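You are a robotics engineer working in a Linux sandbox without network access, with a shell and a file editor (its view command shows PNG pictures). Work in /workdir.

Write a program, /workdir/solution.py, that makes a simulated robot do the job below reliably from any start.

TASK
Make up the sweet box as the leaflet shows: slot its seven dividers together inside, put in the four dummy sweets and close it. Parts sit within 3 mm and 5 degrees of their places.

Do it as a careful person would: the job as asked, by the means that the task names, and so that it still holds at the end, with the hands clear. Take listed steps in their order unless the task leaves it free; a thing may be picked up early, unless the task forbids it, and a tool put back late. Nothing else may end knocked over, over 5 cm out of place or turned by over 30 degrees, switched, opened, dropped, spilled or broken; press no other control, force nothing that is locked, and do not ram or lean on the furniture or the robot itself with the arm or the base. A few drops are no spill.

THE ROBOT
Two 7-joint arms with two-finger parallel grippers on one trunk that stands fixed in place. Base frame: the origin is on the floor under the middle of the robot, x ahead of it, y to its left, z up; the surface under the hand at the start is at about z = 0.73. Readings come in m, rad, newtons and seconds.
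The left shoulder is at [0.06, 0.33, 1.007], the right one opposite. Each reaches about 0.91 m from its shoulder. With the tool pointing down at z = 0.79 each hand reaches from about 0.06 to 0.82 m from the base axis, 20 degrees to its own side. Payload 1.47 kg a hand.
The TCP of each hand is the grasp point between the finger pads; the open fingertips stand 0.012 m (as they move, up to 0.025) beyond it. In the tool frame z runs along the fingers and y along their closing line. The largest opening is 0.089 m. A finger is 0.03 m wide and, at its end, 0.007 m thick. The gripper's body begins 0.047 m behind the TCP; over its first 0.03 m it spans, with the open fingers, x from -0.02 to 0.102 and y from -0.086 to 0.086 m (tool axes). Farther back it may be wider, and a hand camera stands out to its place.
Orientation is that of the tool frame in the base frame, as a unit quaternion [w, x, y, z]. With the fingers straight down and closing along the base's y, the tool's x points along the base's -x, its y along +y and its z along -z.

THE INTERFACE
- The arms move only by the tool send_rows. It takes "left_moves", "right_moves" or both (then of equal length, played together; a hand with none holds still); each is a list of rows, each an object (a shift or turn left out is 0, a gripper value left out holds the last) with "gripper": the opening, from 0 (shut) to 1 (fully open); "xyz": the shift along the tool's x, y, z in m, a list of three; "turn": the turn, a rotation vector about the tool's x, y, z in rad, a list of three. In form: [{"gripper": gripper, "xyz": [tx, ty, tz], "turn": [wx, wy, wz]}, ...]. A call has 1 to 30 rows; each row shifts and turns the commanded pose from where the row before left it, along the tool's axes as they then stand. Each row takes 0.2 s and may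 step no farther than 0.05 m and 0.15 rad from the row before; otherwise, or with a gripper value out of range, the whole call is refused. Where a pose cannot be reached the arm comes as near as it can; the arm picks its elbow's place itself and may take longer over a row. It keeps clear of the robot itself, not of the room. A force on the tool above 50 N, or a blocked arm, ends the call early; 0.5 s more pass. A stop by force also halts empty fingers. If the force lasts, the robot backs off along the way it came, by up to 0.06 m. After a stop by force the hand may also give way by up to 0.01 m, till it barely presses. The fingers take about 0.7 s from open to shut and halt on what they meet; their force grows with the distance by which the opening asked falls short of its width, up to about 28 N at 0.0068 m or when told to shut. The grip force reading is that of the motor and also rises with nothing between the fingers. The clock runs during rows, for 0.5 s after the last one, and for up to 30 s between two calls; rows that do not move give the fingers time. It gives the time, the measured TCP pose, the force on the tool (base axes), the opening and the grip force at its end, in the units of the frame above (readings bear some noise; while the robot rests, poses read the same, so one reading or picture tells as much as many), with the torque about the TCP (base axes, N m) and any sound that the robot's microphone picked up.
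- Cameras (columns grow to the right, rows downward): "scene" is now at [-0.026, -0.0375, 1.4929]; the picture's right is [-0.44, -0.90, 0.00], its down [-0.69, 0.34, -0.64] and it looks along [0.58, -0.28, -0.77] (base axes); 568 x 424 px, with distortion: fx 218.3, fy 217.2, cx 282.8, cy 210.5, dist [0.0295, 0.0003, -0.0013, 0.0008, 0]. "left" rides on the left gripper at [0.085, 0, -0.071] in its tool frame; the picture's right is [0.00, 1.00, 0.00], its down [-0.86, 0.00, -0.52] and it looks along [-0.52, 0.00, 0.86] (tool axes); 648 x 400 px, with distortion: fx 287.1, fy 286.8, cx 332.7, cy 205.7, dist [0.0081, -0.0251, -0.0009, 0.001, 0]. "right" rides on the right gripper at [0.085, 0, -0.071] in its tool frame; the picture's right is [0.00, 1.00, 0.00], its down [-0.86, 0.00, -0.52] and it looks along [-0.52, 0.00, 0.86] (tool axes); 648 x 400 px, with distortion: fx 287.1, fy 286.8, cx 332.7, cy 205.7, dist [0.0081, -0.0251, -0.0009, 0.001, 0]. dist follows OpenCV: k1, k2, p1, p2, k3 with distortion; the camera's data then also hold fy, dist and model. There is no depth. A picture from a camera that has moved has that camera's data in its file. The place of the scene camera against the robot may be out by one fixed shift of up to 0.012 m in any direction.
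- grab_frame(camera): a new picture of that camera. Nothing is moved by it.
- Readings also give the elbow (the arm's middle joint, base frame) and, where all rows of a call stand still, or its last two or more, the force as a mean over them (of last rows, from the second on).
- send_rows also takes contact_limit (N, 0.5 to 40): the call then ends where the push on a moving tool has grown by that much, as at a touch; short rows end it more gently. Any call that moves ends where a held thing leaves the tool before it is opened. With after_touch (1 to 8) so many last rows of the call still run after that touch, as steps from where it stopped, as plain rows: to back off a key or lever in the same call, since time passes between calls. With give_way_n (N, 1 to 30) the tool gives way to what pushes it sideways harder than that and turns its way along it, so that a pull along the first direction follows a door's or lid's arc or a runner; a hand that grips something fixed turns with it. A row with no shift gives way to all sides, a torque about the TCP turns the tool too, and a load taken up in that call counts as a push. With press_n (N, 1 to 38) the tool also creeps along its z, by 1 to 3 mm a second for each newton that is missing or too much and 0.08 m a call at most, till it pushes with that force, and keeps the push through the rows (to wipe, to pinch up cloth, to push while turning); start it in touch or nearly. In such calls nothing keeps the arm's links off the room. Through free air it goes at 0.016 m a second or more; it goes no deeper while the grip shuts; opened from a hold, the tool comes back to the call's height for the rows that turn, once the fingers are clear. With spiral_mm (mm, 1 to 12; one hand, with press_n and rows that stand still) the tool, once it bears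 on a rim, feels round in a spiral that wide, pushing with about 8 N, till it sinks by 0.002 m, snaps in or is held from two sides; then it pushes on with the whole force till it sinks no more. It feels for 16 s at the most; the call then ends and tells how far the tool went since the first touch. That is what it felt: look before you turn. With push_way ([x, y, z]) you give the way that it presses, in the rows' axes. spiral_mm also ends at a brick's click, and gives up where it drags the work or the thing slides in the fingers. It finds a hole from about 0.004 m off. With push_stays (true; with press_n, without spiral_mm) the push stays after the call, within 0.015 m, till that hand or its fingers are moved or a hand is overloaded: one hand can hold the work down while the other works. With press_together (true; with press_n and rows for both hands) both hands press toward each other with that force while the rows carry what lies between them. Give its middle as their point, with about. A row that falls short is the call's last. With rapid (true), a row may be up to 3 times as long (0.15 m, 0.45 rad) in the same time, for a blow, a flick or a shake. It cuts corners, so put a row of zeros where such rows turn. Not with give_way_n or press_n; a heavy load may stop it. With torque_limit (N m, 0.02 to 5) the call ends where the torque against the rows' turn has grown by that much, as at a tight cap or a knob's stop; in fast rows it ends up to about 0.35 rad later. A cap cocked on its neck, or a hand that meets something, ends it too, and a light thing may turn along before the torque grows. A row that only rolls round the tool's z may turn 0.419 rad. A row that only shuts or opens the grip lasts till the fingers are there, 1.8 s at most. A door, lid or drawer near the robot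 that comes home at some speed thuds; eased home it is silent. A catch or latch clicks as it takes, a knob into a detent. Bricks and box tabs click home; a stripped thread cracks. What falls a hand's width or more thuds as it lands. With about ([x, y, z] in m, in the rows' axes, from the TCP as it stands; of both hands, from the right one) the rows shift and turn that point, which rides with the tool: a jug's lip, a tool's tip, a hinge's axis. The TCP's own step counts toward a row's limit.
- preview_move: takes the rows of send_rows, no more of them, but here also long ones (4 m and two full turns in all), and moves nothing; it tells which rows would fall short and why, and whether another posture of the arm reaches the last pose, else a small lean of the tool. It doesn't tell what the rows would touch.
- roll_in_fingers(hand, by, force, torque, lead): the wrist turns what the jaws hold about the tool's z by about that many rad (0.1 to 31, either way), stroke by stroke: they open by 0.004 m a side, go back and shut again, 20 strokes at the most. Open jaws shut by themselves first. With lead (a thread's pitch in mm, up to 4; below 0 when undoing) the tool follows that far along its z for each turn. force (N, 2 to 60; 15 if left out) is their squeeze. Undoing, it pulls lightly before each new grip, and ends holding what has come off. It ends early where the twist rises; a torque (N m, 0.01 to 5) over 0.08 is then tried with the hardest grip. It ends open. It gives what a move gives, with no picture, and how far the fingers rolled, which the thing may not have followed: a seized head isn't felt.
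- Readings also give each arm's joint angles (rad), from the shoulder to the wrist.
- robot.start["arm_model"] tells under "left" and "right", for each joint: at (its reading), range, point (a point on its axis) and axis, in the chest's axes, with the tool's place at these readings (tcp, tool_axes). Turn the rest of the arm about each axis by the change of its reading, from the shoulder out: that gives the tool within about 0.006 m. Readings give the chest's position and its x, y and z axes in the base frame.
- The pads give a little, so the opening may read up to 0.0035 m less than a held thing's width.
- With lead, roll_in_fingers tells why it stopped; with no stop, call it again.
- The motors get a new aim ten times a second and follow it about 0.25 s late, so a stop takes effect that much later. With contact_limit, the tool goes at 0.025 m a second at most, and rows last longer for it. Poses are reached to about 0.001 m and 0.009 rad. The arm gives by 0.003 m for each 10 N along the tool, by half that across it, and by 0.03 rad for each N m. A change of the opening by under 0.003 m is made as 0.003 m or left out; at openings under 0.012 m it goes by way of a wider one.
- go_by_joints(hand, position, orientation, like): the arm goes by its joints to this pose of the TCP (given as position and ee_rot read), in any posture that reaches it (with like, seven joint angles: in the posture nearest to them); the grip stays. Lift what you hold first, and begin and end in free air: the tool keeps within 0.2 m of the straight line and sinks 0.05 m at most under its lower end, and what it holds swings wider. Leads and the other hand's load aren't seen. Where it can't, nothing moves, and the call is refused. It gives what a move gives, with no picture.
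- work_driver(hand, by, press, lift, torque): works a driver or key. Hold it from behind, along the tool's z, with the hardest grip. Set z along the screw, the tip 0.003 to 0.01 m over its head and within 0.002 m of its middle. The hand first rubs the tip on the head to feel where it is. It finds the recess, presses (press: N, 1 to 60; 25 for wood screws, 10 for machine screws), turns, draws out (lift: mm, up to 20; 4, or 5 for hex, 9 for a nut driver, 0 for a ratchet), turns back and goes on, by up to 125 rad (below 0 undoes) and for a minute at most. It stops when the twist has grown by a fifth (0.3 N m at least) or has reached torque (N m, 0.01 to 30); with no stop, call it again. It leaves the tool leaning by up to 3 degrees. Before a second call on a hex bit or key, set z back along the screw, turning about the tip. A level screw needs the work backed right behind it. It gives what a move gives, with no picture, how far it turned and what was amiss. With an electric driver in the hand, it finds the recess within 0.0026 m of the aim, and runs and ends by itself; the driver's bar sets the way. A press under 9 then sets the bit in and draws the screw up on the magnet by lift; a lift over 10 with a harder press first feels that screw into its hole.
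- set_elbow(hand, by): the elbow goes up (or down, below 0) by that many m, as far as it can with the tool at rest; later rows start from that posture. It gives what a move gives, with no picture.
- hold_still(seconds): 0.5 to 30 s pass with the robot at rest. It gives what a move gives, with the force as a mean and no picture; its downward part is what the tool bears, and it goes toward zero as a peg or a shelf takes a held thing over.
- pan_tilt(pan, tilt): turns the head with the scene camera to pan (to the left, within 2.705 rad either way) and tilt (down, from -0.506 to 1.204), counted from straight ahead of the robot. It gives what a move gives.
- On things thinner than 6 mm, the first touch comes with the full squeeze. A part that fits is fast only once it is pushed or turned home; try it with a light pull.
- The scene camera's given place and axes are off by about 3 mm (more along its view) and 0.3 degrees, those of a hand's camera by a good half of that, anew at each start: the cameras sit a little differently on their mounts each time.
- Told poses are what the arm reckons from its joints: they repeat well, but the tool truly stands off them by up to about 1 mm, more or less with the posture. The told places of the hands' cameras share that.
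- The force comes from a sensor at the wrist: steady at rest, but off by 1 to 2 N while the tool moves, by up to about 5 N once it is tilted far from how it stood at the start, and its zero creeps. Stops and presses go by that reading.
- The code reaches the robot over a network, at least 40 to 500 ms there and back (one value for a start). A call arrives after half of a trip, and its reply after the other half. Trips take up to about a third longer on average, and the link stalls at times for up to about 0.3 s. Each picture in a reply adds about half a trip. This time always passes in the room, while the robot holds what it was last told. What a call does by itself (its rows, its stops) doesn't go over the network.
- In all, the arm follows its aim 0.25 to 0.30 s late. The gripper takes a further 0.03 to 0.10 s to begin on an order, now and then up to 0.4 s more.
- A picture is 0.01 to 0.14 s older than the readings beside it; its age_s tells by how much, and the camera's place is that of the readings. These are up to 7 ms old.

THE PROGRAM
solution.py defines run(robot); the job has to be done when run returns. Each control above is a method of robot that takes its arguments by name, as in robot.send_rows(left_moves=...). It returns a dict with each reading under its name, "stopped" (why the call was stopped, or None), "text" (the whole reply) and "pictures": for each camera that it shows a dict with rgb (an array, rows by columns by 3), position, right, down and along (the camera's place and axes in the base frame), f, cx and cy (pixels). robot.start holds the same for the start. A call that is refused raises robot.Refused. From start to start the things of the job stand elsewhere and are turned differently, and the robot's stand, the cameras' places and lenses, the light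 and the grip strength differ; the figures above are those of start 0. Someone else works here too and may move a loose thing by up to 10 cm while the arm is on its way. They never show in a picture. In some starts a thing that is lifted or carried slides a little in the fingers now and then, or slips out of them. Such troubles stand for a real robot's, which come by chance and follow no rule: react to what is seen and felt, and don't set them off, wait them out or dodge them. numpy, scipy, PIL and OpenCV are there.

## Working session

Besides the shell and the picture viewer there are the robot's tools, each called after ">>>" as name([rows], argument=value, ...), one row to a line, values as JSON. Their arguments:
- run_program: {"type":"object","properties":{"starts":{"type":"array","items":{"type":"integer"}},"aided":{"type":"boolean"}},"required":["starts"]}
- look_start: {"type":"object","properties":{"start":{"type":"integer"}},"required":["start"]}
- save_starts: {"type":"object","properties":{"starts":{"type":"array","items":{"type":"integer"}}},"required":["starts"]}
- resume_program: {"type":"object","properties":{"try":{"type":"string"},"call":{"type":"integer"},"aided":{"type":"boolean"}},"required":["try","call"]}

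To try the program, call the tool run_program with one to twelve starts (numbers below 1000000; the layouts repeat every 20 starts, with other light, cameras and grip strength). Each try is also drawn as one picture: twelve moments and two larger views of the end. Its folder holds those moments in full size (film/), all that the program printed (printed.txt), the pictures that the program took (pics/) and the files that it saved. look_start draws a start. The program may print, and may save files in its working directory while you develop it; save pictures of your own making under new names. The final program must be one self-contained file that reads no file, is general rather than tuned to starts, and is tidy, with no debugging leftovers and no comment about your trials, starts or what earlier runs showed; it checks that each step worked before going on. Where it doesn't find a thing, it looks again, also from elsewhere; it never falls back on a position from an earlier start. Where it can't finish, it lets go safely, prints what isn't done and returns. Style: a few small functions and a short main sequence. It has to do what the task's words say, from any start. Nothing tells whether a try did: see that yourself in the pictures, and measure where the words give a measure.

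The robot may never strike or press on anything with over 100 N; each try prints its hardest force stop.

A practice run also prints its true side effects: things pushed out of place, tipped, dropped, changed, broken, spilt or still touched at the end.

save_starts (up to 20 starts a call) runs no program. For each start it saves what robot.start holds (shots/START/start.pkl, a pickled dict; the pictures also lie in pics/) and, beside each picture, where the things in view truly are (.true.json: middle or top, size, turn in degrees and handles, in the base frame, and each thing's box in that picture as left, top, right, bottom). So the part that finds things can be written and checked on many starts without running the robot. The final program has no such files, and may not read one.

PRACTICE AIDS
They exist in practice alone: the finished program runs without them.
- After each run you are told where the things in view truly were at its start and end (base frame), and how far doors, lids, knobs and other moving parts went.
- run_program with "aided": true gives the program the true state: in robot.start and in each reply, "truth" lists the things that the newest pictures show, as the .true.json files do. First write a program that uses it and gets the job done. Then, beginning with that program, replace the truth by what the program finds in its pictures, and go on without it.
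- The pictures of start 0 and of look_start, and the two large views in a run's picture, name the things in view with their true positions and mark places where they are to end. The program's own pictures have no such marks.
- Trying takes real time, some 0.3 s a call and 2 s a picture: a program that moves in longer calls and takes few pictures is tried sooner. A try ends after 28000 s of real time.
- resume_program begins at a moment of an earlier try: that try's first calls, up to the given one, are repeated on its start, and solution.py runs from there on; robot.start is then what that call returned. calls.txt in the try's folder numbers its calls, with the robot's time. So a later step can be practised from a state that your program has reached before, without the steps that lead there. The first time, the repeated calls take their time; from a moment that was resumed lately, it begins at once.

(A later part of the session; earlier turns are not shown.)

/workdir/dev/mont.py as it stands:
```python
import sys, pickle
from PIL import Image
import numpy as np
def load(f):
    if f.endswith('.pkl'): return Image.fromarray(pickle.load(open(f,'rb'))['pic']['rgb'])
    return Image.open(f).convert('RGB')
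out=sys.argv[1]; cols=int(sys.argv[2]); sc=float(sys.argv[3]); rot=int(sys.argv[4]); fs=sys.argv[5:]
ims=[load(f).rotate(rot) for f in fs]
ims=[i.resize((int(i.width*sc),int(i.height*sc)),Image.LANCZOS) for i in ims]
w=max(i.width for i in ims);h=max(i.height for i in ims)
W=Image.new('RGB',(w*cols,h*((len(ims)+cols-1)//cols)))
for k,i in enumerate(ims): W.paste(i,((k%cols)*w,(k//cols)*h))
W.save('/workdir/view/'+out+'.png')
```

View /workdir/view/m.png

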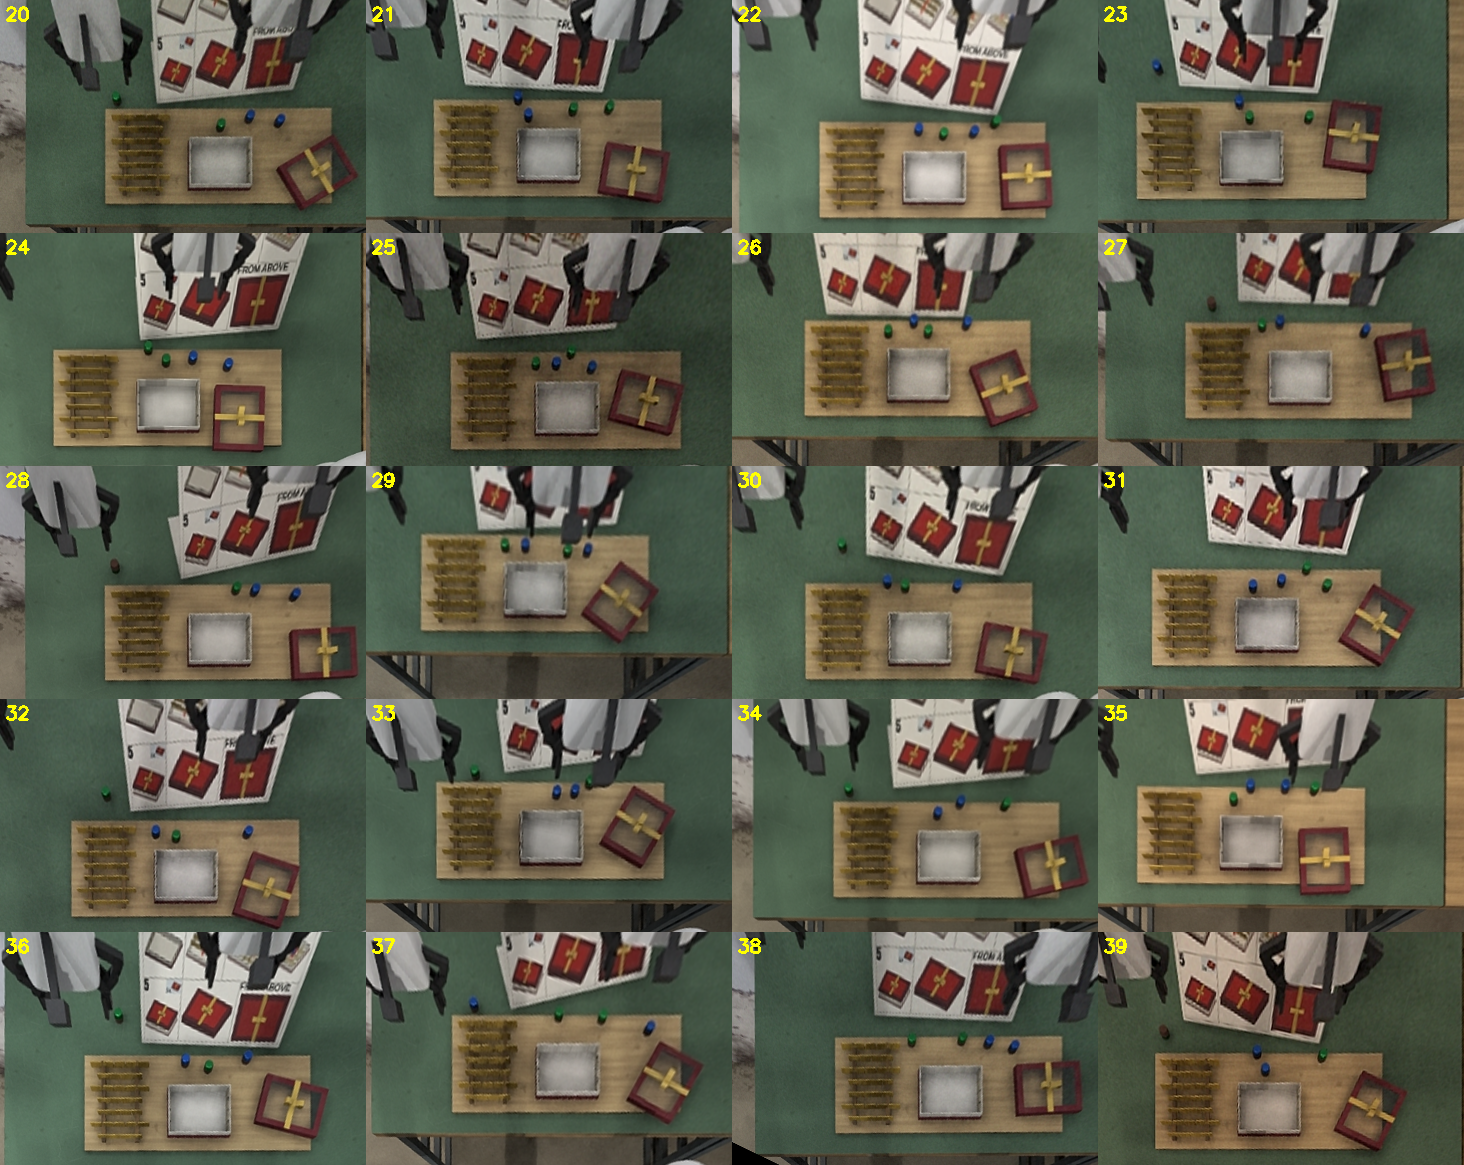

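```bash
cd /workdir/dev; cat > core0.py <<'E'
import numpy as np, cv2, pickle, json
from scipy.spatial.transform import Rotation
_print = print
def log(*a):
    with open("log.txt", "a") as f: _print(*a, file=f)
inv = np.linalg.inv
def shift(x=0, y=0, z=0):
    T = np.eye(4); T[:3, 3] = x, y, z; return T
def turn(axis, deg):
    T = np.eye(4); T[:3, :3] = Rotation.from_euler(axis, deg, degrees=True).as_matrix(); return T
DOWN = turn("y", 180)
def above(p, z, yaw): return shift(p[0], p[1], z) @ turn("z", yaw) @ DOWN
def tip(w): return 0.0124 - 0.042 + np.sqrt(0.0547 ** 2 - (w / 2 - 0.0094) ** 2)
def rv(T): return Rotation.from_matrix(T[:3, :3]).as_rotvec()
def quat(T): return np.roll(Rotation.from_matrix(T[:3, :3]).as_quat(), 1).tolist()
class Hand:
    def __init__(s, robot, side, state):
        s.robot, s.side, s.state = robot, side, state; s.sign = 1 if side == "left" else -1
    def read(s, k): return s.state[f"{s.side}_{k}"]
    @property
    def pose(s):
        T = shift(*s.read("position")); T[:3, :3] = Rotation.from_quat(np.roll(s.read("ee_rot"), -1)).as_matrix(); return T
    def rows(s, goal, step=0.04):
        d = inv(s.pose) @ goal; r = rv(d)
        n = int(max(np.linalg.norm(d[:3, 3]) / step, np.linalg.norm(r) / 0.12)) + 1
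        return [{"xyz": Rotation.from_rotvec(-r * i / n).apply(d[:3, 3] / n).tolist(), "turn": (r / n).tolist()} for i in range(n)]
    def send(s, rows, **kw):
        for i in range(0, len(rows), 30):
            r = s.robot.send_rows(**{s.side + "_moves": rows[i:i + 30]}, **kw); s.state.update(r)
            ex = {k: v for k, v in r.items() if 'reach' in k or 'sound' in k or 'clear' in k}
            if ex: log('   ', ex)
            if r["stopped"]: log('   stopped', r["stopped"][:200]); return r["stopped"]
    def report(s, name, goal):
        e = inv(goal) @ s.pose
        log(s.side, name, goal[:3, 3].round(4), 'err', (e[:3, 3] * 1e3).round(1), np.degrees(rv(e)).round(1), 'F', s.read('ft_force'), 'w', s.read('gripper_width'), 'q', s.read('joint angles'))
    def move(s, goal, width=None, step=0.04, **kw):
        rows = s.rows(goal, step)
        if width is not None: rows[0]["gripper"] = width / 0.0888
        r = s.send(rows, **kw); s.report('move', goal); return r
    def settle(s, goal):
        for i in range(4):
            s.send([{"xyz": [0, 0, 0]}]); d = inv(s.pose) @ goal
            if abs(d[:3, 3]).max() < 0.00055 and abs(rv(d)).max() < 0.0055: break
            if abs(d[:3, 3]).max() > 0.02 or abs(rv(d)).max() > 0.08: break
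            s.send([{"xyz": (0.8 * d[:3, 3]).tolist(), "turn": (0.8 * rv(d)).tolist()}])
        s.report('settle', goal)
    def grip(s, width):
        s.send([{"gripper": min(1, width / 0.0888)}]); log(s.side, 'grip', width, s.read('gripper_width'), s.read('grip_force'))
    def joints(s, goal, like=None):
        kw = {} if like is None else {'like': list(like)}
        try:
            s.state.update(s.robot.go_by_joints(hand=s.side, position=goal[:3, 3].tolist(), orientation=quat(goal), **kw)); s.report('joints', goal); return True
        except s.robot.Refused as e:
            log(s.side, 'joints refused', str(e)[:300]); return False
    def preview(s, goal):
        r = s.robot.preview_move(**{s.side + "_moves": s.rows(goal, 0.05)[:30]})
        return {k: v for k, v in r.items() if k not in ('pictures', 'text', 'truth') and ('short' in k or 'posture' in k or 'lean' in k)}
    def snap(s, name, cam=None):
        cam = cam or s.side
        r = s.robot.grab_frame(camera=cam)
        pickle.dump(dict(pic=r['pictures'][cam], truth=r.get('truth'), read={k: v for k, v in s.state.items() if k not in ('pictures', 'truth')}), open(name + '.pkl', 'wb'))
        return r.get('truth')
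def hands(robot):
    st = dict(robot.start); return Hand(robot, 'left', st), Hand(robot, 'right', st)
E
cat > ex8.py <<'E'
def run(robot):
    L, R = hands(robot)
    for h in (L, R): log(h.side, h.pose[:3, 3], h.read('gripper_width'), h.read('joint angles'))
    log(json.dumps(robot.start.get('arm_model'), default=lambda o: np.asarray(o).tolist()))
    tr = L.snap('scene', 'scene')
    for t in tr: log(t)
    d = [t for t in tr if 'divider' in t['name'] and t['tilt'] > 30][0]
    h = min((L, R), key=lambda h: np.linalg.norm(h.pose[:3, 3] - d['centre']))
    h.move(shift(z=0.05) @ h.pose, 0.0888)
    for k, yaw in enumerate((0, 45 * h.sign, 90 * h.sign)):
        h.move(above(d['centre'], 0.86, yaw)); h.snap(f'v{k}')
E
cat core0.py ex8.py > ../solution.py
```

```text
(no output)
```

>>> resume_program(try="009_start29", call=90, aided=true)

```text
start 29: the program ran to its end; ended at 150 s after 8 calls; force stops 0; side effects: none; picture: runs/011_start29/film.png
truly, at the start (base frame, m): long divider middle [0.478, 0.18, 0.751], turned -90.0 degrees; long divider middle [0.586, 0.18, 0.751], turned -90.0 degrees; long divider middle [0.658, 0.18, 0.751], turned -90.0 degrees; short divider middle [0.442, 0.18, 0.751], turned -90.0 degrees; short divider middle [0.514, 0.18, 0.751], turned -90.0 degrees; short divider middle [0.55, 0.18, 0.751], turned -90.0 degrees; short divider middle [0.622, 0.18, 0.751], turned -90.0 degrees; green dummy sweet middle [0.65, 0.035, 0.753], turned 90.0 degrees; blue dummy sweet middle [0.637, -0.21, 0.753], turned -37.0 degrees; green dummy sweet middle [0.634, -0.151, 0.753], turned -134.0 degrees; blue dummy sweet middle [0.65, -0.025, 0.753], turned 90.0 degrees; window lid middle [0.484, -0.308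, 0.758], turned 143.0 degrees; sweet box middle [0.515, -0.055, 0.755], turned -90.0 degrees; divider board middle [0.55, -0.055, 0.739], turned -90.0 degrees
truly, at the end (base frame, m): long divider middle [0.484, -0.055, 0.754], turned -90.0 degrees; long divider middle [0.518, -0.055, 0.754], turned -90.0 degrees; long divider middle [0.552, -0.055, 0.754], turned -90.0 degrees; short divider middle [0.518, -0.106, 0.754], turned -180.0 degrees; short divider middle [0.519, -0.072, 0.754], turned -180.0 degrees; short divider middle [0.61, 0.181, 0.749], turned -90.0 degrees; green dummy sweet middle [0.65, 0.035, 0.753], turned 90.0 degrees; blue dummy sweet middle [0.637, -0.21, 0.753], turned -37.0 degrees; green dummy sweet middle [0.634, -0.151, 0.753], turned -134.0 degrees; blue dummy sweet middle [0.65, -0.025, 0.753], turned 90.0 degrees; window lid middle [0.484, -0.308, 0.758], turned 143.0 degrees; divider board middle [0.55, -0.055, 0.739], turned -90.0 degrees; sweet box middle [0.518, -0.055, 0.755], turned -90.0 degrees; sweet box leaflet middle [0.822, -0.087, 0.863], turned -87.0 degrees
```

```bash
cd /workdir/dev; cat ../runs/011_start29/log.txt | cut -c1-2500; python3 mont.py m 3 0.8 0 ../runs/011_start29/v{0,1,2}.pkl
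```

```text
left [0.6224 0.1807 0.8301] 0.0 [0.649, 0.571, -0.459, 1.733, 0.316, 0.906, -1.515]
right [ 0.33   -0.4501  0.9994] 0.0888 [0.258, -0.745, -0.525, 2.487, -0.356, 1.346, -2.416]
{"left": {"at": [1.05488, -0.52587, -0.57526, 2.09056, -0.28135, 1.50919, -2.58431], "range": [[-3.05433, 3.05433], [-2.02458, 2.05949], [-3.05433, 3.05433], [-0.05236, 3.15905], [-3.05433, 3.05433], [-1.65806, 3.10669], [-3.05433, 3.05433]], "point": [[0.06, 0.33, 0.0], [0.06, 0.33, 0.0], [-0.0126, 0.4579, 0.2534], [0.0311, 0.4389, 0.2755], [0.3356, 0.2722, 0.328], [0.3356, 0.2722, 0.328], [0.4, 0.2321, 0.2308]], "axis": [[0.0, 0.0, -1.0], [0.8698, 0.4934, 0.0], [0.2477, -0.4366, -0.8649], [0.4977, 0.8232, -0.2731], [-0.8445, 0.5317, 0.0639], [0.533, 0.8461, 0.0041], [-0.0002, -0.0047, 1.0]], "slides": [false, false, false, false, false, false, false], "tcp": [0.4, 0.2328, 0.081], "tool_axes": [[-1.0, 0.0048, -0.0002], [0.0048, 1.0, 0.0047], [0.0002, 0.0047, -1.0]]}, "right": {"at": [0.75974, -0.23213, -0.08604, 1.94604, -0.02007, 1.42698, -2.46266], "range": [[-3.05433, 3.05433], [-2.02458, 2.05949], [-3.05433, 3.05433], [-0.05236, 3.15905], [-3.05433, 3.05433], [-1.65806, 3.10669], [-3.05433, 3.05433]], "point": [[0.06, -0.33, 0.0], [0.06, -0.33, 0.0], [0.0111, -0.3764, 0.2851], [0.0511, -0.3446, 0.2972], [0.3246, -0.126, 0.3247], [0.3246, -0.126, 0.3247], [0.3837, -0.0783, 0.2277]], "axis": [[0.0, 0.0, 1.0], [-0.6887, 0.7251, 0.0], [-0.1668, -0.1584, 0.9732], [-0.6256, 0.7799, 0.0198], [0.7702, 0.6214, -0.1435], [-0.6279, 0.7783, -0.0001], [-0.0001, -0.0002, -1.0]], "slides": [false, false, false, false, false, false, false], "tcp": [0.3837, -0.0783, 0.0779], "tool_axes": [[-1.0, 0.0, 0.0001], [0.0, 1.0, -0.0002], [-0.0001, -0.0002, -1.0]]}}
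{'name': 'long divider', 'centre': [0.484, -0.055, 0.754], 'size': [0.175, 0.002, 0.024], 'yaw': -90.0, 'tilt': 0, 'foot_top_z': [0.742, 0.766]}
{'name': 'long divider', 'centre': [0.518, -0.055, 0.754], 'size': [0.175, 0.002, 0.024], 'yaw': -90.0, 'tilt': 0, 'foot_top_z': [0.742, 0.766]}
{'name': 'long divider', 'centre': [0.552, -0.055, 0.754], 'size': [0.175, 0.002, 0.024], 'yaw': -90.0, 'tilt': 0, 'foot_top_z': [0.742, 0.766]}
{'name': 'short divider', 'centre': [0.518, -0.106, 0.754], 'size': [0.132, 0.002, 0.024], 'yaw': -180.0, 'tilt': 1, 'foot_top_z': [0.742, 0.766]}
{'name': 'short divider', 'centre': [0.519, -0.072, 0.754], 'size': [0.132, 0.002, 0.024], 'yaw': -180.0, 'tilt': 1, 'foot_top_z': [0.742, 0.766]}
{'name': 'short divider', 'centre': [0.518, -0.038, 0.754], 'size': [0.132, 0.002, 0.024], 'yaw': -180.0, 'tilt': 1, 'foot_top_z': [0.742, 0.766]}
{'name': 'short divider', 'centre': [0.61, 0.181, 0.749], 'size': [0.132, 0.002, 0.024], 'yaw': -90.0, 'tilt': 90, 'foot_top_z': [0.748, 0.75]}
{'name': 'green dummy sweet', 'centre': [0.65, 0.035, 0.753], 'size': [0.027, 0.027, 0.028], 'yaw': 90.0, 'tilt': 0, 'foot_top_z': [0.739, 0.766]}
{'name': 'blue dummy sweet', 'centre': [0.637, -0.21, 0.753], 'size': [0.027, 0.027, 0.028], 'yaw': -37.0, 'tilt': 0, 'foot_top_z': [0.739, 0.766]}
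{'name': 'green dummy sweet', 'centre': [0.634, -0.151, 0.753], 'size': [0.027, 0.027, 0.028], 'yaw': -134.0, 'tilt': 0, 'foot_top_z': [0.739, 0.766]}
{'name': 'blue dummy sweet', 'centre': [0.65, -0.025, 0.753], 'size': [0.027, 0.027, 0.028], 'yaw': 90.0, 'tilt': 0, 'foot_top_z': [0.739, 0.766]}
{'name': 'window lid', 'centre': [0.484, -0.308, 0.758], 'size': [0.188, 0.146, 0.039], 'yaw': 143.0, 'tilt': 0, 'foot_top_z': [0.739, 0.778]}
{'name': 'divider board', 'centre': [0.55, -0.055, 0.739], 'size': [0.69, 0.29, 0.018], 'yaw': -90.0, 'tilt': 0, 'foot_top_z': [0.73, 0.748]}
{'name': 'sweet box', 'centre': [0.518, -0.055, 0.755], 'size': [0.188, 0.146, 0.033], 'yaw': -90.0, 'tilt': 0, 'foot_top_z': [0.739, 0.772]}
{'name': 'sweet box leaflet', 'centre': [0.822, -0.087, 0.863], 'size': [0.42, 0.193, 0.265], 'yaw': -87.0, 'tilt': 0, 'foot_top_z': [0.73, 0.995]}
left move [0.6224 0.1807 0.8801] err [ 0.3  0.1 -0.1] [0.1 0.1 0.2] F [-0.1, -0.2, 0.3] w 0.0888 q [0.654, 0.496, -0.475, 1.689, 0.265, 1.012, -1.484]
left move [0.61  0.181 0.86 ] err [-0.2  0.7  0.2] [-0.2  0.2 -0.2] F [0.1, -0.2, 0.0] w 0.0888 q [0.433, 0.452, -0.194, 1.763, 0.103, 0.941, -2.943]
left move [0.61  0.181 0.86 ] err [ 0.1 -0.1 -0.8] [ 0.1 -0.1  0.2] F [-0.4, -0.1, 0.0] w 0.0888 q [0.555, 0.463, -0.335, 1.766, 0.182, 0.941, -2.215]
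left move [0.61  0.181 0.86 ] err [ 0.4  0.1 -0.1] [ 0.1 -0.2 -0.2] F [0.0, 0.1, 0.1] w 0.0888 q [0.675, 0.489, -0.476, 1.765, 0.264, 0.951, -1.475]
```

View /workdir/view/m.png

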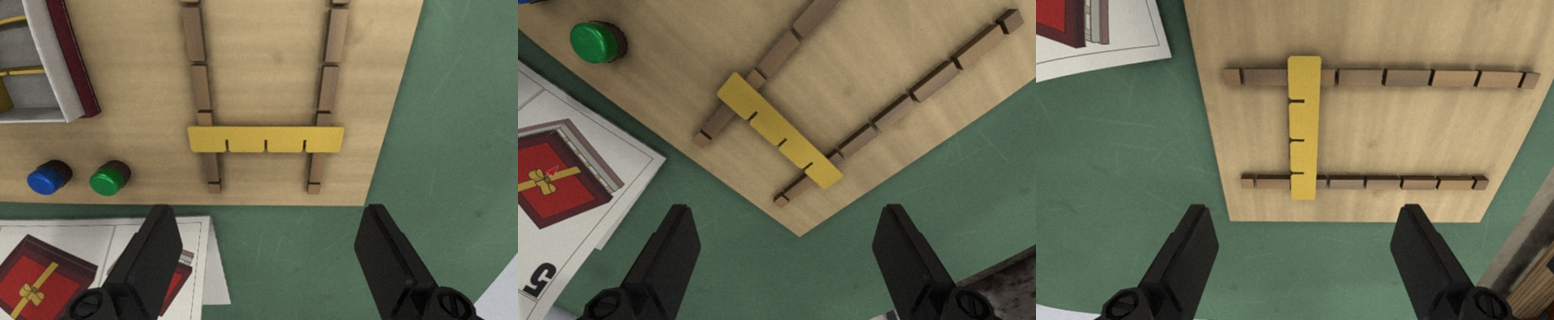

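```bash
cd /workdir/dev; cat > ex8.py <<'E'
def frame(p, x, z):
    T = shift(*p); x = np.array(x, float); z = np.array(z, float); T[:3, :3] = np.c_[x, np.cross(z, x), z]; return T
def show(h, name):
    for t in h.snap(name):
        if 'divider' in t['name'] and np.linalg.norm(np.array(t['centre']) - h.pose[:3, 3]) < 0.08: log('  T', t)
def run(robot):
    L, R = hands(robot)
    P = frame((0.61, 0.181, 0.749), (0, -1, 0), (-1, 0, 0))
    G = frame((0.022, tip(0.024) - 0.004, 0), (1, 0, 0), (0, -1, 0))
    K = frame((-0.022, 0, 0.012 - 0.011 + tip(0.002)), (-1, 0, 0), (0, 0, -1))
    L.move(P @ G @ shift(z=-0.05), 0.034)
    L.move(P @ G, step=0.01, contact_limit=3); L.settle(P @ G)
    show(L, 'g0')
    L.grip(0.021)
    show(L, 'g1')
    L.move(P @ G @ shift(z=-0.12))
    show(L, 'g2')
    c = 0.5 ** 0.5
    H = frame((0.47, 0.07, 0.88), (1, 0, 0), (0, -c, c))
    log('prev L', L.preview(H @ G))
    L.move(H @ G); L.settle(H @ G)
    show(L, 'g3')
    H = L.pose @ inv(G)
    log('prev R', R.preview(H @ K @ shift(z=-0.06)))
    R.move(H @ K @ shift(z=-0.06), 0.02); R.settle(H @ K @ shift(z=-0.06))
    show(R, 't0'); L.snap('sc0', 'scene')
    R.move(H @ K, step=0.01, contact_limit=4); R.settle(H @ K)
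    show(R, 't1'); show(L, 'g4'); L.snap('sc1', 'scene')
    R.grip(0)
    L.grip(0.04)
    L.move(L.pose @ shift(z=-0.06))
    show(R, 't2')
    L.move(above((0.33, 0.45), 1.0, 135))
    R.move(above((0.518, -0.004), 0.85, 0))
    show(R, 't3')
E
cat core0.py ex8.py > ../solution.py
```

```text
(no output)
```

>>> resume_program(try="009_start29", call=90, aided=true)

```text
start 29: the program ran to its end; ended at 180 s after 37 calls; force stops 0; side effects: sw short3 is still touched; picture: runs/012_start29/film.png
truly, at the start (base frame, m): long divider middle [0.478, 0.18, 0.751], turned -90.0 degrees; long divider middle [0.586, 0.18, 0.751], turned -90.0 degrees; long divider middle [0.658, 0.18, 0.751], turned -90.0 degrees; short divider middle [0.442, 0.18, 0.751], turned -90.0 degrees; short divider middle [0.514, 0.18, 0.751], turned -90.0 degrees; short divider middle [0.55, 0.18, 0.751], turned -90.0 degrees; short divider middle [0.622, 0.18, 0.751], turned -90.0 degrees; green dummy sweet middle [0.65, 0.035, 0.753], turned 90.0 degrees; blue dummy sweet middle [0.637, -0.21, 0.753], turned -37.0 degrees; green dummy sweet middle [0.634, -0.151, 0.753], turned -134.0 degrees; blue dummy sweet middle [0.65, -0.025, 0.753], turned 90.0 degrees; window lid middle [0.484, -0.308, 0.758], turned 143.0 degrees; sweet box middle [0.515, -0.055, 0.755], turned -90.0 degrees; divider board middle [0.55, -0.055, 0.739], turned -90.0 degrees
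truly, at the end (base frame, m): long divider middle [0.484, -0.055, 0.754], turned -90.0 degrees; long divider middle [0.518, -0.055, 0.754], turned -90.0 degrees; long divider middle [0.552, -0.055, 0.754], turned -90.0 degrees; short divider middle [0.518, -0.106, 0.754], turned -180.0 degrees; short divider middle [0.519, -0.072, 0.754], turned -180.0 degrees; short divider middle [0.518, -0.038, 0.754], turned -180.0 degrees; short divider middle [0.541, -0.004, 0.826], turned 0.0 degrees; green dummy sweet middle [0.65, 0.035, 0.753], turned 90.0 degrees; blue dummy sweet middle [0.637, -0.21, 0.753], turned -37.0 degrees; green dummy sweet middle [0.634, -0.151, 0.753], turned -134.0 degrees; window lid middle [0.484, -0.308, 0.758], turned 143.0 degrees; sweet box middle [0.518, -0.055, 0.755], turned -90.0 degrees; divider board middle [0.55, -0.055, 0.739], turned -90.0 degrees; sweet box leaflet middle [0.822, -0.087, 0.863], turned -87.0 degrees
```

```bash
cd /workdir/dev; cat ../runs/012_start29/log.txt | cut -c1-260; python3 mont.py m 3 0.8 0 ../runs/012_start29/{g1,g2,g3,t0,t1,g4,t3,sc0,sc1}.pkl
```

```text
left move [0.61  0.159 0.82 ] err [-0.4  0.1 -0.3] [0.2 0.  0.2] F [0.1, -0.1, 0.3] w 0.0339 q [0.688, 0.567, -0.449, 1.765, 0.305, 0.876, -1.471]
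left move [0.61  0.159 0.77 ] err [0.2 0.1 0.4] [ 0.  -0.2 -0.3] F [-0.1, -0.2, 0.3] w 0.0339 q [0.654, 0.656, -0.401, 1.778, 0.346, 0.777, -1.487]
left settle [0.61  0.159 0.77 ] err [0.4 0.1 0. ] [0.2 0.  0.2] F [0.1, -0.3, 0.0] w 0.0339 q [0.653, 0.656, -0.4, 1.778, 0.344, 0.777, -1.494]
  T {'name': 'short divider', 'centre': [0.61, 0.181, 0.749], 'size': [0.132, 0.002, 0.024], 'yaw': -90.0, 'tilt': 90, 'foot_top_z': [0.748, 0.75]}
left grip 0.021 0.024 18.1
  T {'name': 'short divider', 'centre': [0.611, 0.181, 0.749], 'size': [0.132, 0.002, 0.024], 'yaw': -90.0, 'tilt': 90, 'foot_top_z': [0.748, 0.75]}
left move [0.61  0.159 0.89 ] err [-1.2 -0.4  0.2] [ 0.  -0.2 -0.3] F [0.3, -0.1, -0.3] w 0.024 q [0.707, 0.469, -0.483, 1.7, 0.244, 1.033, -1.424]
  T {'name': 'short divider', 'centre': [0.611, 0.183, 0.869], 'size': [0.132, 0.002, 0.024], 'yaw': -89.0, 'tilt': 90, 'foot_top_z': [0.868, 0.87]}
prev L {}
left move [0.492  0.0849 0.8949] err [-0.2  0.4  0.3] [-0.4  0.   0. ] F [-0.3, -0.3, -0.3] w 0.024 q [0.653, 0.133, -0.407, 2.258, 1.141, 0.925, -0.555]
left settle [0.492  0.0849 0.8949] err [0.1 0.4 0.2] [0.1 0.1 0. ] F [-0.3, -0.3, -0.2] w 0.024 q [0.656, 0.131, -0.407, 2.258, 1.131, 0.916, -0.548]
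  T {'name': 'short divider', 'centre': [0.471, 0.069, 0.881], 'size': [0.132, 0.002, 0.024], 'yaw': 0.0, 'tilt': 45, 'foot_top_z': [0.871, 0.89]}
prev R {}
right move [0.4481 0.0091 0.9404] err [0.1 0.6 0.4] [0.2 0.4 0. ] F [0.9, 1.2, -0.5] w 0.0204 q [2.138, -0.454, -1.525, 2.347, 0.518, 0.442, -3.06]
right settle [0.4481 0.0091 0.9404] err [-0.2  0.3  0.1] [0.  0.1 0. ] F [0.5, 1.0, -0.2] w 0.0204 q [2.136, -0.454, -1.524, 2.351, 0.518, 0.435, -3.061]
right move [0.4481 0.0516 0.898 ] err [-0.5  0.2  0.1] [0.  0.1 0. ] F [1.0, 0.8, 0.0] w 0.0204 q [2.471, -0.609, -1.778, 2.323, 0.3, 0.244, -2.908]
right settle [0.4481 0.0516 0.898 ] err [ 0.4  0.1 -0.2] [0.  0.1 0. ] F [0.7, 1.0, -0.9] w 0.0204 q [2.463, -0.625, -1.772, 2.328, 0.246, 0.237, -2.868]
  T {'name': 'short divider', 'centre': [0.471, 0.069, 0.881], 'size': [0.132, 0.002, 0.024], 'yaw': 0.0, 'tilt': 45, 'foot_top_z': [0.871, 0.89]}
  T {'name': 'short divider', 'centre': [0.471, 0.069, 0.881], 'size': [0.132, 0.002, 0.024], 'yaw': 0.0, 'tilt': 45, 'foot_top_z': [0.871, 0.89]}
right grip 0 0.0021 25.1
left grip 0.04 0.0399 0.1
left move [0.4916 0.1272 0.9378] err [-0.5 -0.4 -0.1] [ 0.   0.1 -0.1] F [-0.5, -0.5, -0.5] w 0.0399 q [0.6, 0.012, -0.457, 2.264, 0.977, 1.007, -0.469]
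  T {'name': 'short divider', 'centre': [0.471, 0.069, 0.881], 'size': [0.132, 0.002, 0.024], 'yaw': 0.0, 'tilt': 45, 'foot_top_z': [0.871, 0.89]}
left move [0.33 0.45 1.  ] err [ 0.6 -1.1  0.4] [-0.4  0.2 -0.2] F [0.0, -0.2, 0.3] w 0.0399 q [0.271, -0.744, -0.538, 2.482, -0.358, 1.346, -0.841]
right move [ 0.518 -0.004  0.85 ] err [-0.5 -0.2 -0.6] [-0.3 -0.1  0.3] F [0.3, 0.3, 0.3] w 0.0021 q [3.005, -0.625, -2.248, 1.792, -0.569, 0.998, -2.152]
  T {'name': 'short divider', 'centre': [0.541, -0.004, 0.826], 'size': [0.132, 0.002, 0.024], 'yaw': 0.0, 'tilt': 1, 'foot_top_z': [0.814, 0.838]}
```

View /workdir/view/m.png

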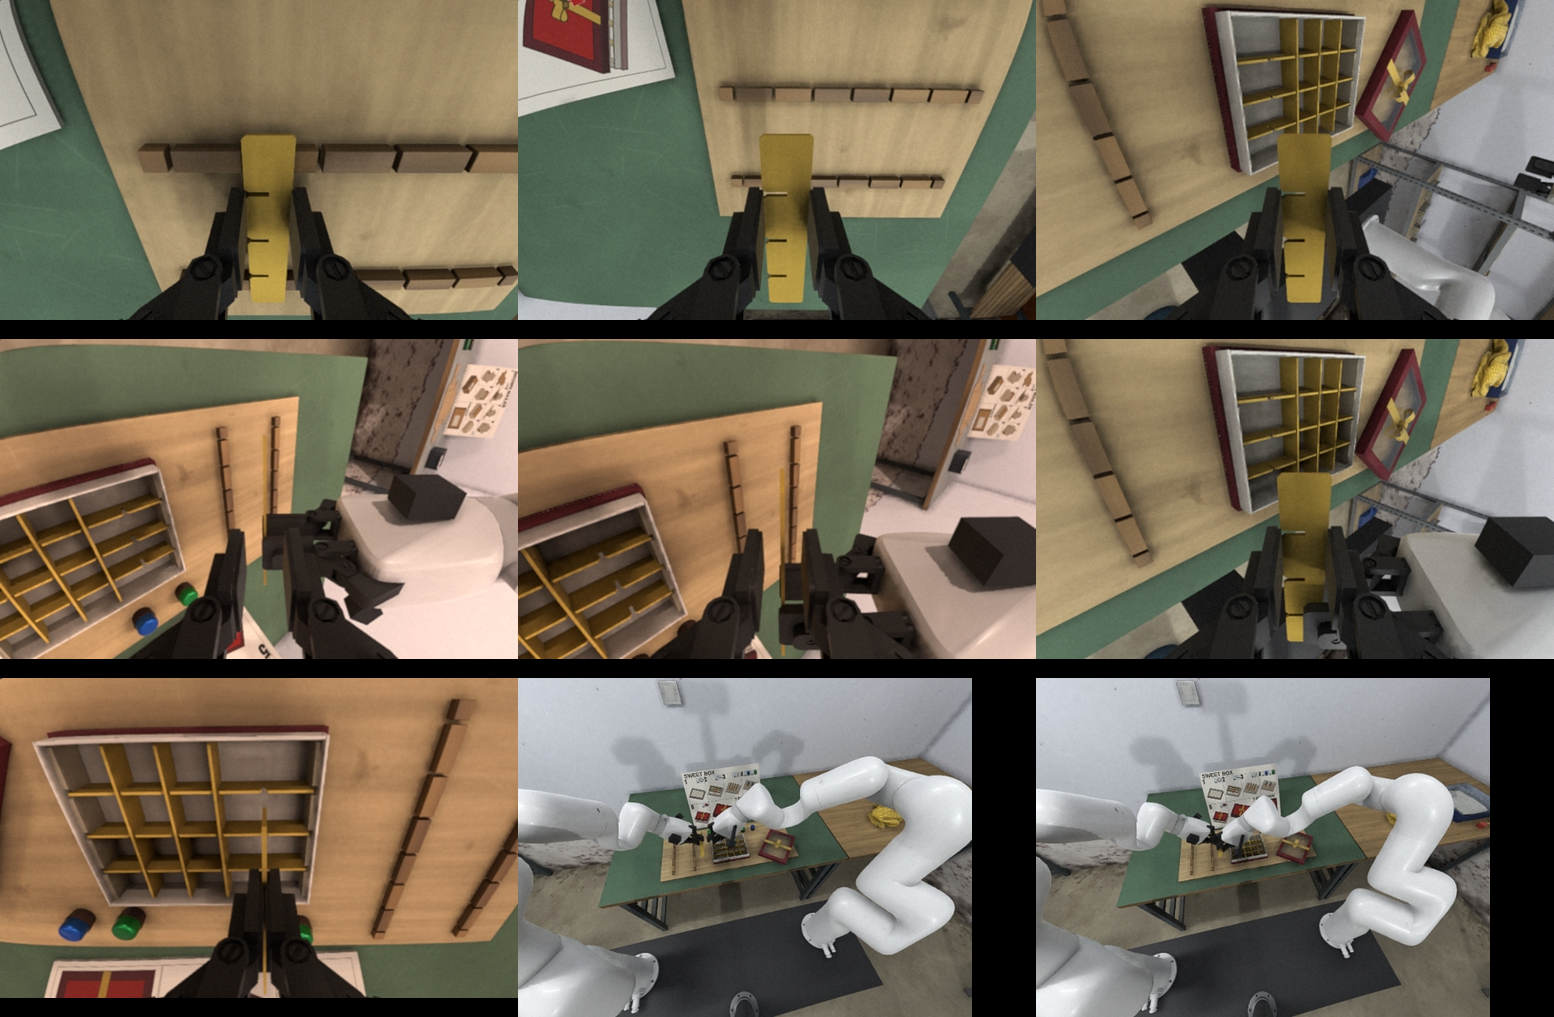

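```bash
cd /workdir/dev
cat > ex9.py <<'E'
def frame(p, x, z):
    T = shift(*p); x = np.array(x, float); z = np.array(z, float); T[:3, :3] = np.c_[x, np.cross(z, x), z]; return T
def show(h, name):
    out = None
    for t in h.snap(name):
        if ('divider' in t['name'] or 'dummy' in t['name']) and np.linalg.norm(np.array(t['centre']) - h.pose[:3, 3]) < 0.08: log('  T', t); out = t
    return out
LIKE = {'left': [.27, -.744, -.538, 2.482, -.358, 1.346, -1.62], 'right': [.27, -.744, -.538, 2.482, -.358, 1.346, -1.62]}
def home(h): h.joints(above((0.33, h.sign * 0.45), 1.0, h.sign * 90), LIKE[h.side])
def run(robot):
    L, R = hands(robot)
    home(L); home(R)
    S = shift(0.695, 0.109, 0.7437) @ turn('x', 180)
    L.move(above((0.695, 0.109), 0.85, 0), 0.044); show(L, 's0')
    L.move(above((0.695, 0.109), 0.7575 - 0.009 + tip(0.027), 0), step=0.01); L.grip(0.02); show(L, 's1')
    L.move(above((0.62, 0.15), 0.88, 0)); show(L, 's2')
    GL = frame((0.42, 0.06 + 0.01375 - 0.009 + tip(0.027), 0.88), (0, 0, 1), (0, -1, 0))
    GR = frame((0.42, 0.06 - 0.01375 + 0.008 - tip(0.0245), 0.88), (0, 0, 1), (0, 1, 0))
    log(L.preview(GL), R.preview(GR @ shift(z=-0.06)))
    L.move(above((0.42, 0.15), 0.9, -0)); 
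    L.joints(GL); L.settle(GL); show(L, 's3')
    R.joints(GR @ shift(z=-0.25)); R.move(GR @ shift(z=-0.04), 0.045); R.settle(GR @ shift(z=-0.04)); show(R, 's4')
    R.move(GR, step=0.01, contact_limit=4); R.settle(GR); show(R, 's5'); L.snap('s6', 'scene')
    R.grip(0.018); L.grip(0.045); L.move(L.pose @ shift(z=-0.12)); show(R, 's7')
    home(L)
    R.joints(above((0.42, -0.1), 0.92, 0), [.7, -.2, -.1, 1.95, 0, 1.4, -2.46]); show(R, 's8')
    R.move(above((0.62, -0.25), 0.85, 0)); R.move(above((0.62, -0.25), 0.739 + 0.0275 - 0.008 + 0.0245, 0), contact_limit=3); R.grip(0.04); R.move(shift(z=0.1) @ R.pose)
    home(R)
    p = (0.392, 0.08)
    L.move(above(p, 0.85, 90), 0.022); L.move(above(p, 0.763 - 0.01 + 0.0245, 90)); L.grip(0); L.move(above(p, 0.85, 90))
    L.move(above((0.45, -0.03), 0.85, 0)); L.move(above((0.45, -0.03), 0.7885, 0) @ turn('x', 30)); L.grip(0.04); L.move(above((0.45, -0.03), 0.84, 0))
    for t in L.snap('f0'):
        if 'divider' in t['name'] and t['tilt'] > 30: d = t; log(t)
    yaw = (d['yaw'] + 90) % 180 - 90
    L.move(above(d['centre'], 0.775, yaw), 0.032); L.move(above(d['centre'], 0.755, yaw), step=0.002, contact_limit=2); log(L.pose[:3, 3])
    L.send([{'xyz': [0, 0, -0.001]}]); log(L.pose[:3, 3], L.read('ft_force'))
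    L.grip(0.021); log(L.pose[:3, 3], L.read('ft_force')); show(L, 'f1')
    L.move(shift(z=0.1) @ L.pose); show(L, 'f2')
    L.move(L.pose @ turn('x', 45)); show(L, 'f3')
E
cat core0.py ex9.py > ../solution.py
```

```text
(no output)
```

>>> run_program(starts=[7], aided=true)

```text
start 7: the program ran to its end; ended at 86 s after 64 calls; force stops 0; side effects: none; picture: runs/013_start7/film.png
truly, at the start (base frame, m): long divider middle [0.428, 0.08, 0.751], turned -90.0 degrees; long divider middle [0.536, 0.08, 0.751], turned -90.0 degrees; long divider middle [0.608, 0.08, 0.751], turned -90.0 degrees; short divider middle [0.392, 0.08, 0.751], turned -90.0 degrees; short divider middle [0.464, 0.08, 0.751], turned -90.0 degrees; short divider middle [0.5, 0.08, 0.751], turned -90.0 degrees; short divider middle [0.572, 0.08, 0.751], turned -90.0 degrees; green dummy sweet middle [0.625, -0.043, 0.753], turned -107.0 degrees; blue dummy sweet middle [0.609, -0.351, 0.753], turned -94.0 degrees; green dummy sweet middle [0.695, 0.109, 0.744], turned -105.0 degrees; blue dummy sweet middle [0.634, -0.096, 0.753], turned -85.0 degrees; window lid middle [0.507, -0.47, 0.758], turned 10.0 degrees; sweet box middle [0.465, -0.155, 0.755], turned -90.0 degrees; divider board middle [0.5, -0.155, 0.739], turned -90.0 degrees; sweet box leaflet middle [0.807, -0.184, 0.863], turned -92.0 degrees
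truly, at the end (base frame, m): long divider middle [0.428, 0.08, 0.751], turned -90.0 degrees; long divider middle [0.536, 0.08, 0.751], turned -90.0 degrees; long divider middle [0.608, 0.08, 0.751], turned -90.0 degrees; short divider middle [0.45, -0.034, 0.74], turned -180.0 degrees; short divider middle [0.464, 0.08, 0.751], turned -90.0 degrees; short divider middle [0.5, 0.08, 0.751], turned -90.0 degrees; short divider middle [0.572, 0.08, 0.751], turned -90.0 degrees; green dummy sweet middle [0.625, -0.043, 0.753], turned -107.0 degrees; blue dummy sweet middle [0.609, -0.351, 0.753], turned -94.0 degrees; green dummy sweet middle [0.775, 0.076, 0.744], turned -105.0 degrees; blue dummy sweet middle [0.634, -0.096, 0.753], turned -85.0 degrees; window lid middle [0.507, -0.47, 0.758], turned 10.0 degrees; sweet box middle [0.465, -0.155, 0.755], turned -90.0 degrees; divider board middle [0.5, -0.155, 0.739], turned -90.0 degrees; sweet box leaflet middle [0.807, -0.184, 0.863], turned -92.0 degrees
```

```bash
cd /workdir/dev; cat ../runs/013_start7/log.txt | cut -c1-230; python3 mont.py m 3 0.6 0 ../runs/013_start7/{s0,s1,s4,s5,s6,f0,f1,f2,f3}.pkl
```

```text
left joints [0.33 0.45 1.  ] err [ 0.1  0.4 -0.1] [0.2 0.  0.1] F [0.0, -0.5, 0.1] w 0.0888 q [0.272, -0.759, -0.536, 2.491, -0.368, 1.347, -1.621]
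right joints [ 0.33 -0.45  1.  ] err [0.8 0.3 0.1] [-0.1 -0.1  0. ] F [-0.1, -0.2, 0.1] w 0.0888 q [0.272, -0.752, -0.531, 2.489, -0.365, 1.346, -1.62]
left move [0.695 0.109 0.85 ] err [-1.2 -0.8 -0.9] [-0.1  0.1  0.2] F [0.4, 0.1, 0.7] w 0.044 q [0.538, 0.867, -0.342, 1.134, 0.278, 1.185, -2.941]
left move [0.695  0.109  0.7734] err [0.4 0.5 0.2] [0.  0.  0.1] F [0.5, 0.0, 0.3] w 0.044 q [0.525, 0.951, -0.3, 1.211, 0.284, 1.019, -2.948]
left grip 0.02 0.02 0.1
left move [0.62 0.15 0.88] err [0.  0.8 0.2] [ 0.2 -0.2  0.1] F [0.6, -0.2, 0.2] w 0.02 q [0.635, 0.506, -0.396, 1.656, 0.223, 1.019, -2.976]
{} {}
left move [0.42 0.15 0.9 ] err [-0.1  0.1 -1.2] [ 0.1 -0.1  0.1] F [0.7, 0.2, 0.5] w 0.02 q [0.799, -0.145, -0.332, 2.393, -0.059, 0.885, -2.634]
left joints [0.42   0.0897 0.88  ] err [-0.3  0.5  0.2] [-0.3  0.  -0.1] F [2.4, 0.3, -0.3] w 0.02 q [1.824, -1.25, -1.871, 2.525, 0.724, 0.585, -2.433]
left settle [0.42   0.0897 0.88  ] err [ 0.1  0.1 -0.2] [-0.2  0.   0. ] F [2.6, 0.5, -0.1] w 0.02 q [1.822, -1.248, -1.869, 2.525, 0.724, 0.583, -2.433]
right joints [ 0.42   -0.2208  0.88  ] err [-0.6 -0.1 -0.5] [-0.  -0.1  0.1] F [0.3, 0.0, 0.1] w 0.0888 q [1.552, -1.084, -1.963, 2.438, 0.529, 0.991, -2.325]
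right move [ 0.42   -0.0108  0.88  ] err [ 0.7 -0.5 -0. ] [0. 0. 0.] F [0.1, 0.0, 0.3] w 0.0448 q [2.042, -1.431, -1.806, 2.485, 0.822, 0.318, -2.517]
right settle [ 0.42   -0.0108  0.88  ] err [ 0.   0.3 -0.1] [0. 0. 0.] F [0.1, 0.1, 0.1] w 0.0448 q [2.042, -1.431, -1.808, 2.484, 0.82, 0.316, -2.517]
right move [0.42   0.0292 0.88  ] err [-0.6 -0.5 -0.7] [0.2 0.  0. ] F [0.3, -0.5, 0.3] w 0.0448 q [2.161, -1.539, -1.773, 2.44, 0.843, 0.187, -2.557]
right settle [0.42   0.0292 0.88  ] err [ 0.5 -0.4  0.3] [0. 0. 0.] F [0.1, 0.0, 0.2] w 0.0448 q [2.162, -1.539, -1.77, 2.44, 0.843, 0.183, -2.555]
right grip 0.018 0.0176 0.1
left grip 0.045 0.0448 0.1
left move [0.4204 0.2098 0.8801] err [ 0.3  0.4 -0.6] [0.2 0.  0. ] F [2.6, 1.0, 0.6] w 0.0448 q [1.573, -1.079, -1.958, 2.452, 0.559, 0.967, -2.344]
left joints [0.33 0.45 1.  ] err [ 0.   0.1 -0.6] [-0.1 -0.1 -0.2] F [0.3, -0.7, 0.4] w 0.0448 q [0.274, -0.756, -0.534, 2.487, -0.367, 1.349, -1.618]
right joints [ 0.42 -0.1   0.92] err [-0.4 -0.3  0.1] [-0.   0.2 -0.1] F [0.0, 0.2, 0.1] w 0.0176 q [0.918, -0.087, -0.346, 2.274, -0.033, 0.953, -2.55]
right move [ 0.62 -0.25  0.85] err [ 0.1  1.4 -1. ] [ 0.2 -0.2 -0. ] F [-0.2, -0.2, 0.3] w 0.0176 q [0.291, 0.447, -0.166, 1.799, 0.087, 0.901, -3.054]
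right move [ 0.62  -0.25   0.783] err [ 0.6 -0.9 -0.3] [-0.3 -0.2  0. ] F [-0.3, 0.0, 0.2] w 0.0176 q [0.258, 0.557, -0.133, 1.843, 0.11, 0.744, -3.075]
right grip 0.04 0.0396 0.1
right move [ 0.6193 -0.2508  0.8833] err [-0.8 -0.8  0.8] [-0.  -0.1 -0. ] F [-0.2, 0.0, -0.6] w 0.0396 q [0.178, 0.396, -0.045, 1.772, 0.026, 0.969, -3.019]
right joints [ 0.33 -0.45  1.  ] err [0.3 0.1 0. ] [0.2 0.  0. ] F [-0.1, 0.0, 0.1] w 0.0396 q [0.276, -0.752, -0.536, 2.485, -0.367, 1.351, -1.62]
left move [0.392 0.08  0.85 ] err [-1.2 -0.4  0.7] [-0.1 -0.1 -0. ] F [0.4, 0.0, 0.3] w 0.022 q [0.688, 0.002, -0.044, 2.41, -0.002, 0.73, -0.927]
left move [0.392  0.08   0.7775] err [1.  0.2 0.4] [-0.1 -0.1 -0. ] F [0.5, 0.2, 0.2] w 0.022 q [0.681, 0.185, -0.031, 2.447, 0.01, 0.508, -0.93]
left grip 0 0.002 24.1
left move [0.392 0.08  0.85 ] err [-0.3  1.1  0.1] [-0.1 -0.1 -0. ] F [0.1, 0.1, 0.0] w 0.002 q [0.674, 0.0, -0.026, 2.41, -0.002, 0.731, -0.923]
left move [ 0.45 -0.03  0.85] err [-0.8  0.1 -0.3] [ 0.2 -0.1  0.1] F [0.6, -0.2, 0.2] w 0.002 q [0.641, 0.34, 0.112, 1.958, -0.049, 0.841, -2.365]
left move [ 0.45   -0.03    0.7885] err [ 0.9 -0.9  0.2] [-0.1  0.2 -0.1] F [0.9, -0.5, 0.1] w 0.002 q [-0.035, 0.482, 0.724, 2.26, 0.52, 0.241, -3.047]
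left grip 0.04 0.04 0.1
left move [ 0.45 -0.03  0.84] err [ 0.2  0.  -0.1] [ 0.1 -0.3 -0.1] F [0.3, 0.2, 0.4] w 0.04 q [0.463, 0.368, 0.305, 1.967, -0.152, 0.822, -2.286]
{'name': 'short divider', 'centre': [0.45, -0.034, 0.74], 'size': [0.132, 0.002, 0.024], 'yaw': -180.0, 'tilt': 90, 'foot_top_z': [0.739, 0.741]}
left move [ 0.45  -0.034  0.775] err [-0.2 -0.7 -0.1] [-0.2  0.2 -0.1] F [0.7, 0.0, 0.7] w 0.032 q [0.485, 0.51, 0.281, 1.97, -0.213, 0.695, -2.244]
   stopped stopped in row 4 (left hand): the force on the tool changed by as much as was asked; the commanded pose now lies on the row's line, as far along as the tool got
left move [ 0.45  -0.034  0.755] err [  0.2  -0.3 -16. ] [-0.2  0.3 -0.1] F [0.8, 0.0, 0.8] w 0.032 q [0.485, 0.517, 0.279, 1.972, -0.216, 0.686, -2.241]
[ 0.4498 -0.0343  0.771 ]
[ 0.4496 -0.0343  0.7719] [0.8, -0.2, 0.3]
left grip 0.021 0.0208 0.0
[ 0.4496 -0.0343  0.7719] [0.7, -0.2, 0.4]
  T {'name': 'short divider', 'centre': [0.45, -0.034, 0.74], 'size': [0.132, 0.002, 0.024], 'yaw': -180.0, 'tilt': 90, 'foot_top_z': [0.739, 0.741]}
left move [ 0.4496 -0.0343  0.8719] err [-0.2  0.2 -0.4] [0.1 0.  0. ] F [0.5, -0.1, 0.4] w 0.0208 q [0.436, 0.333, 0.342, 1.916, -0.138, 0.918, -2.293]
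left move [ 0.4498 -0.0341  0.8723] err [-0.3  0.9 -0.1] [-0.1 -0.   0.3] F [1.5, 0.4, -0.1] w 0.0208 q [-0.658, 0.616, 1.311, 2.351, 0.412, 0.22, -3.058]
```

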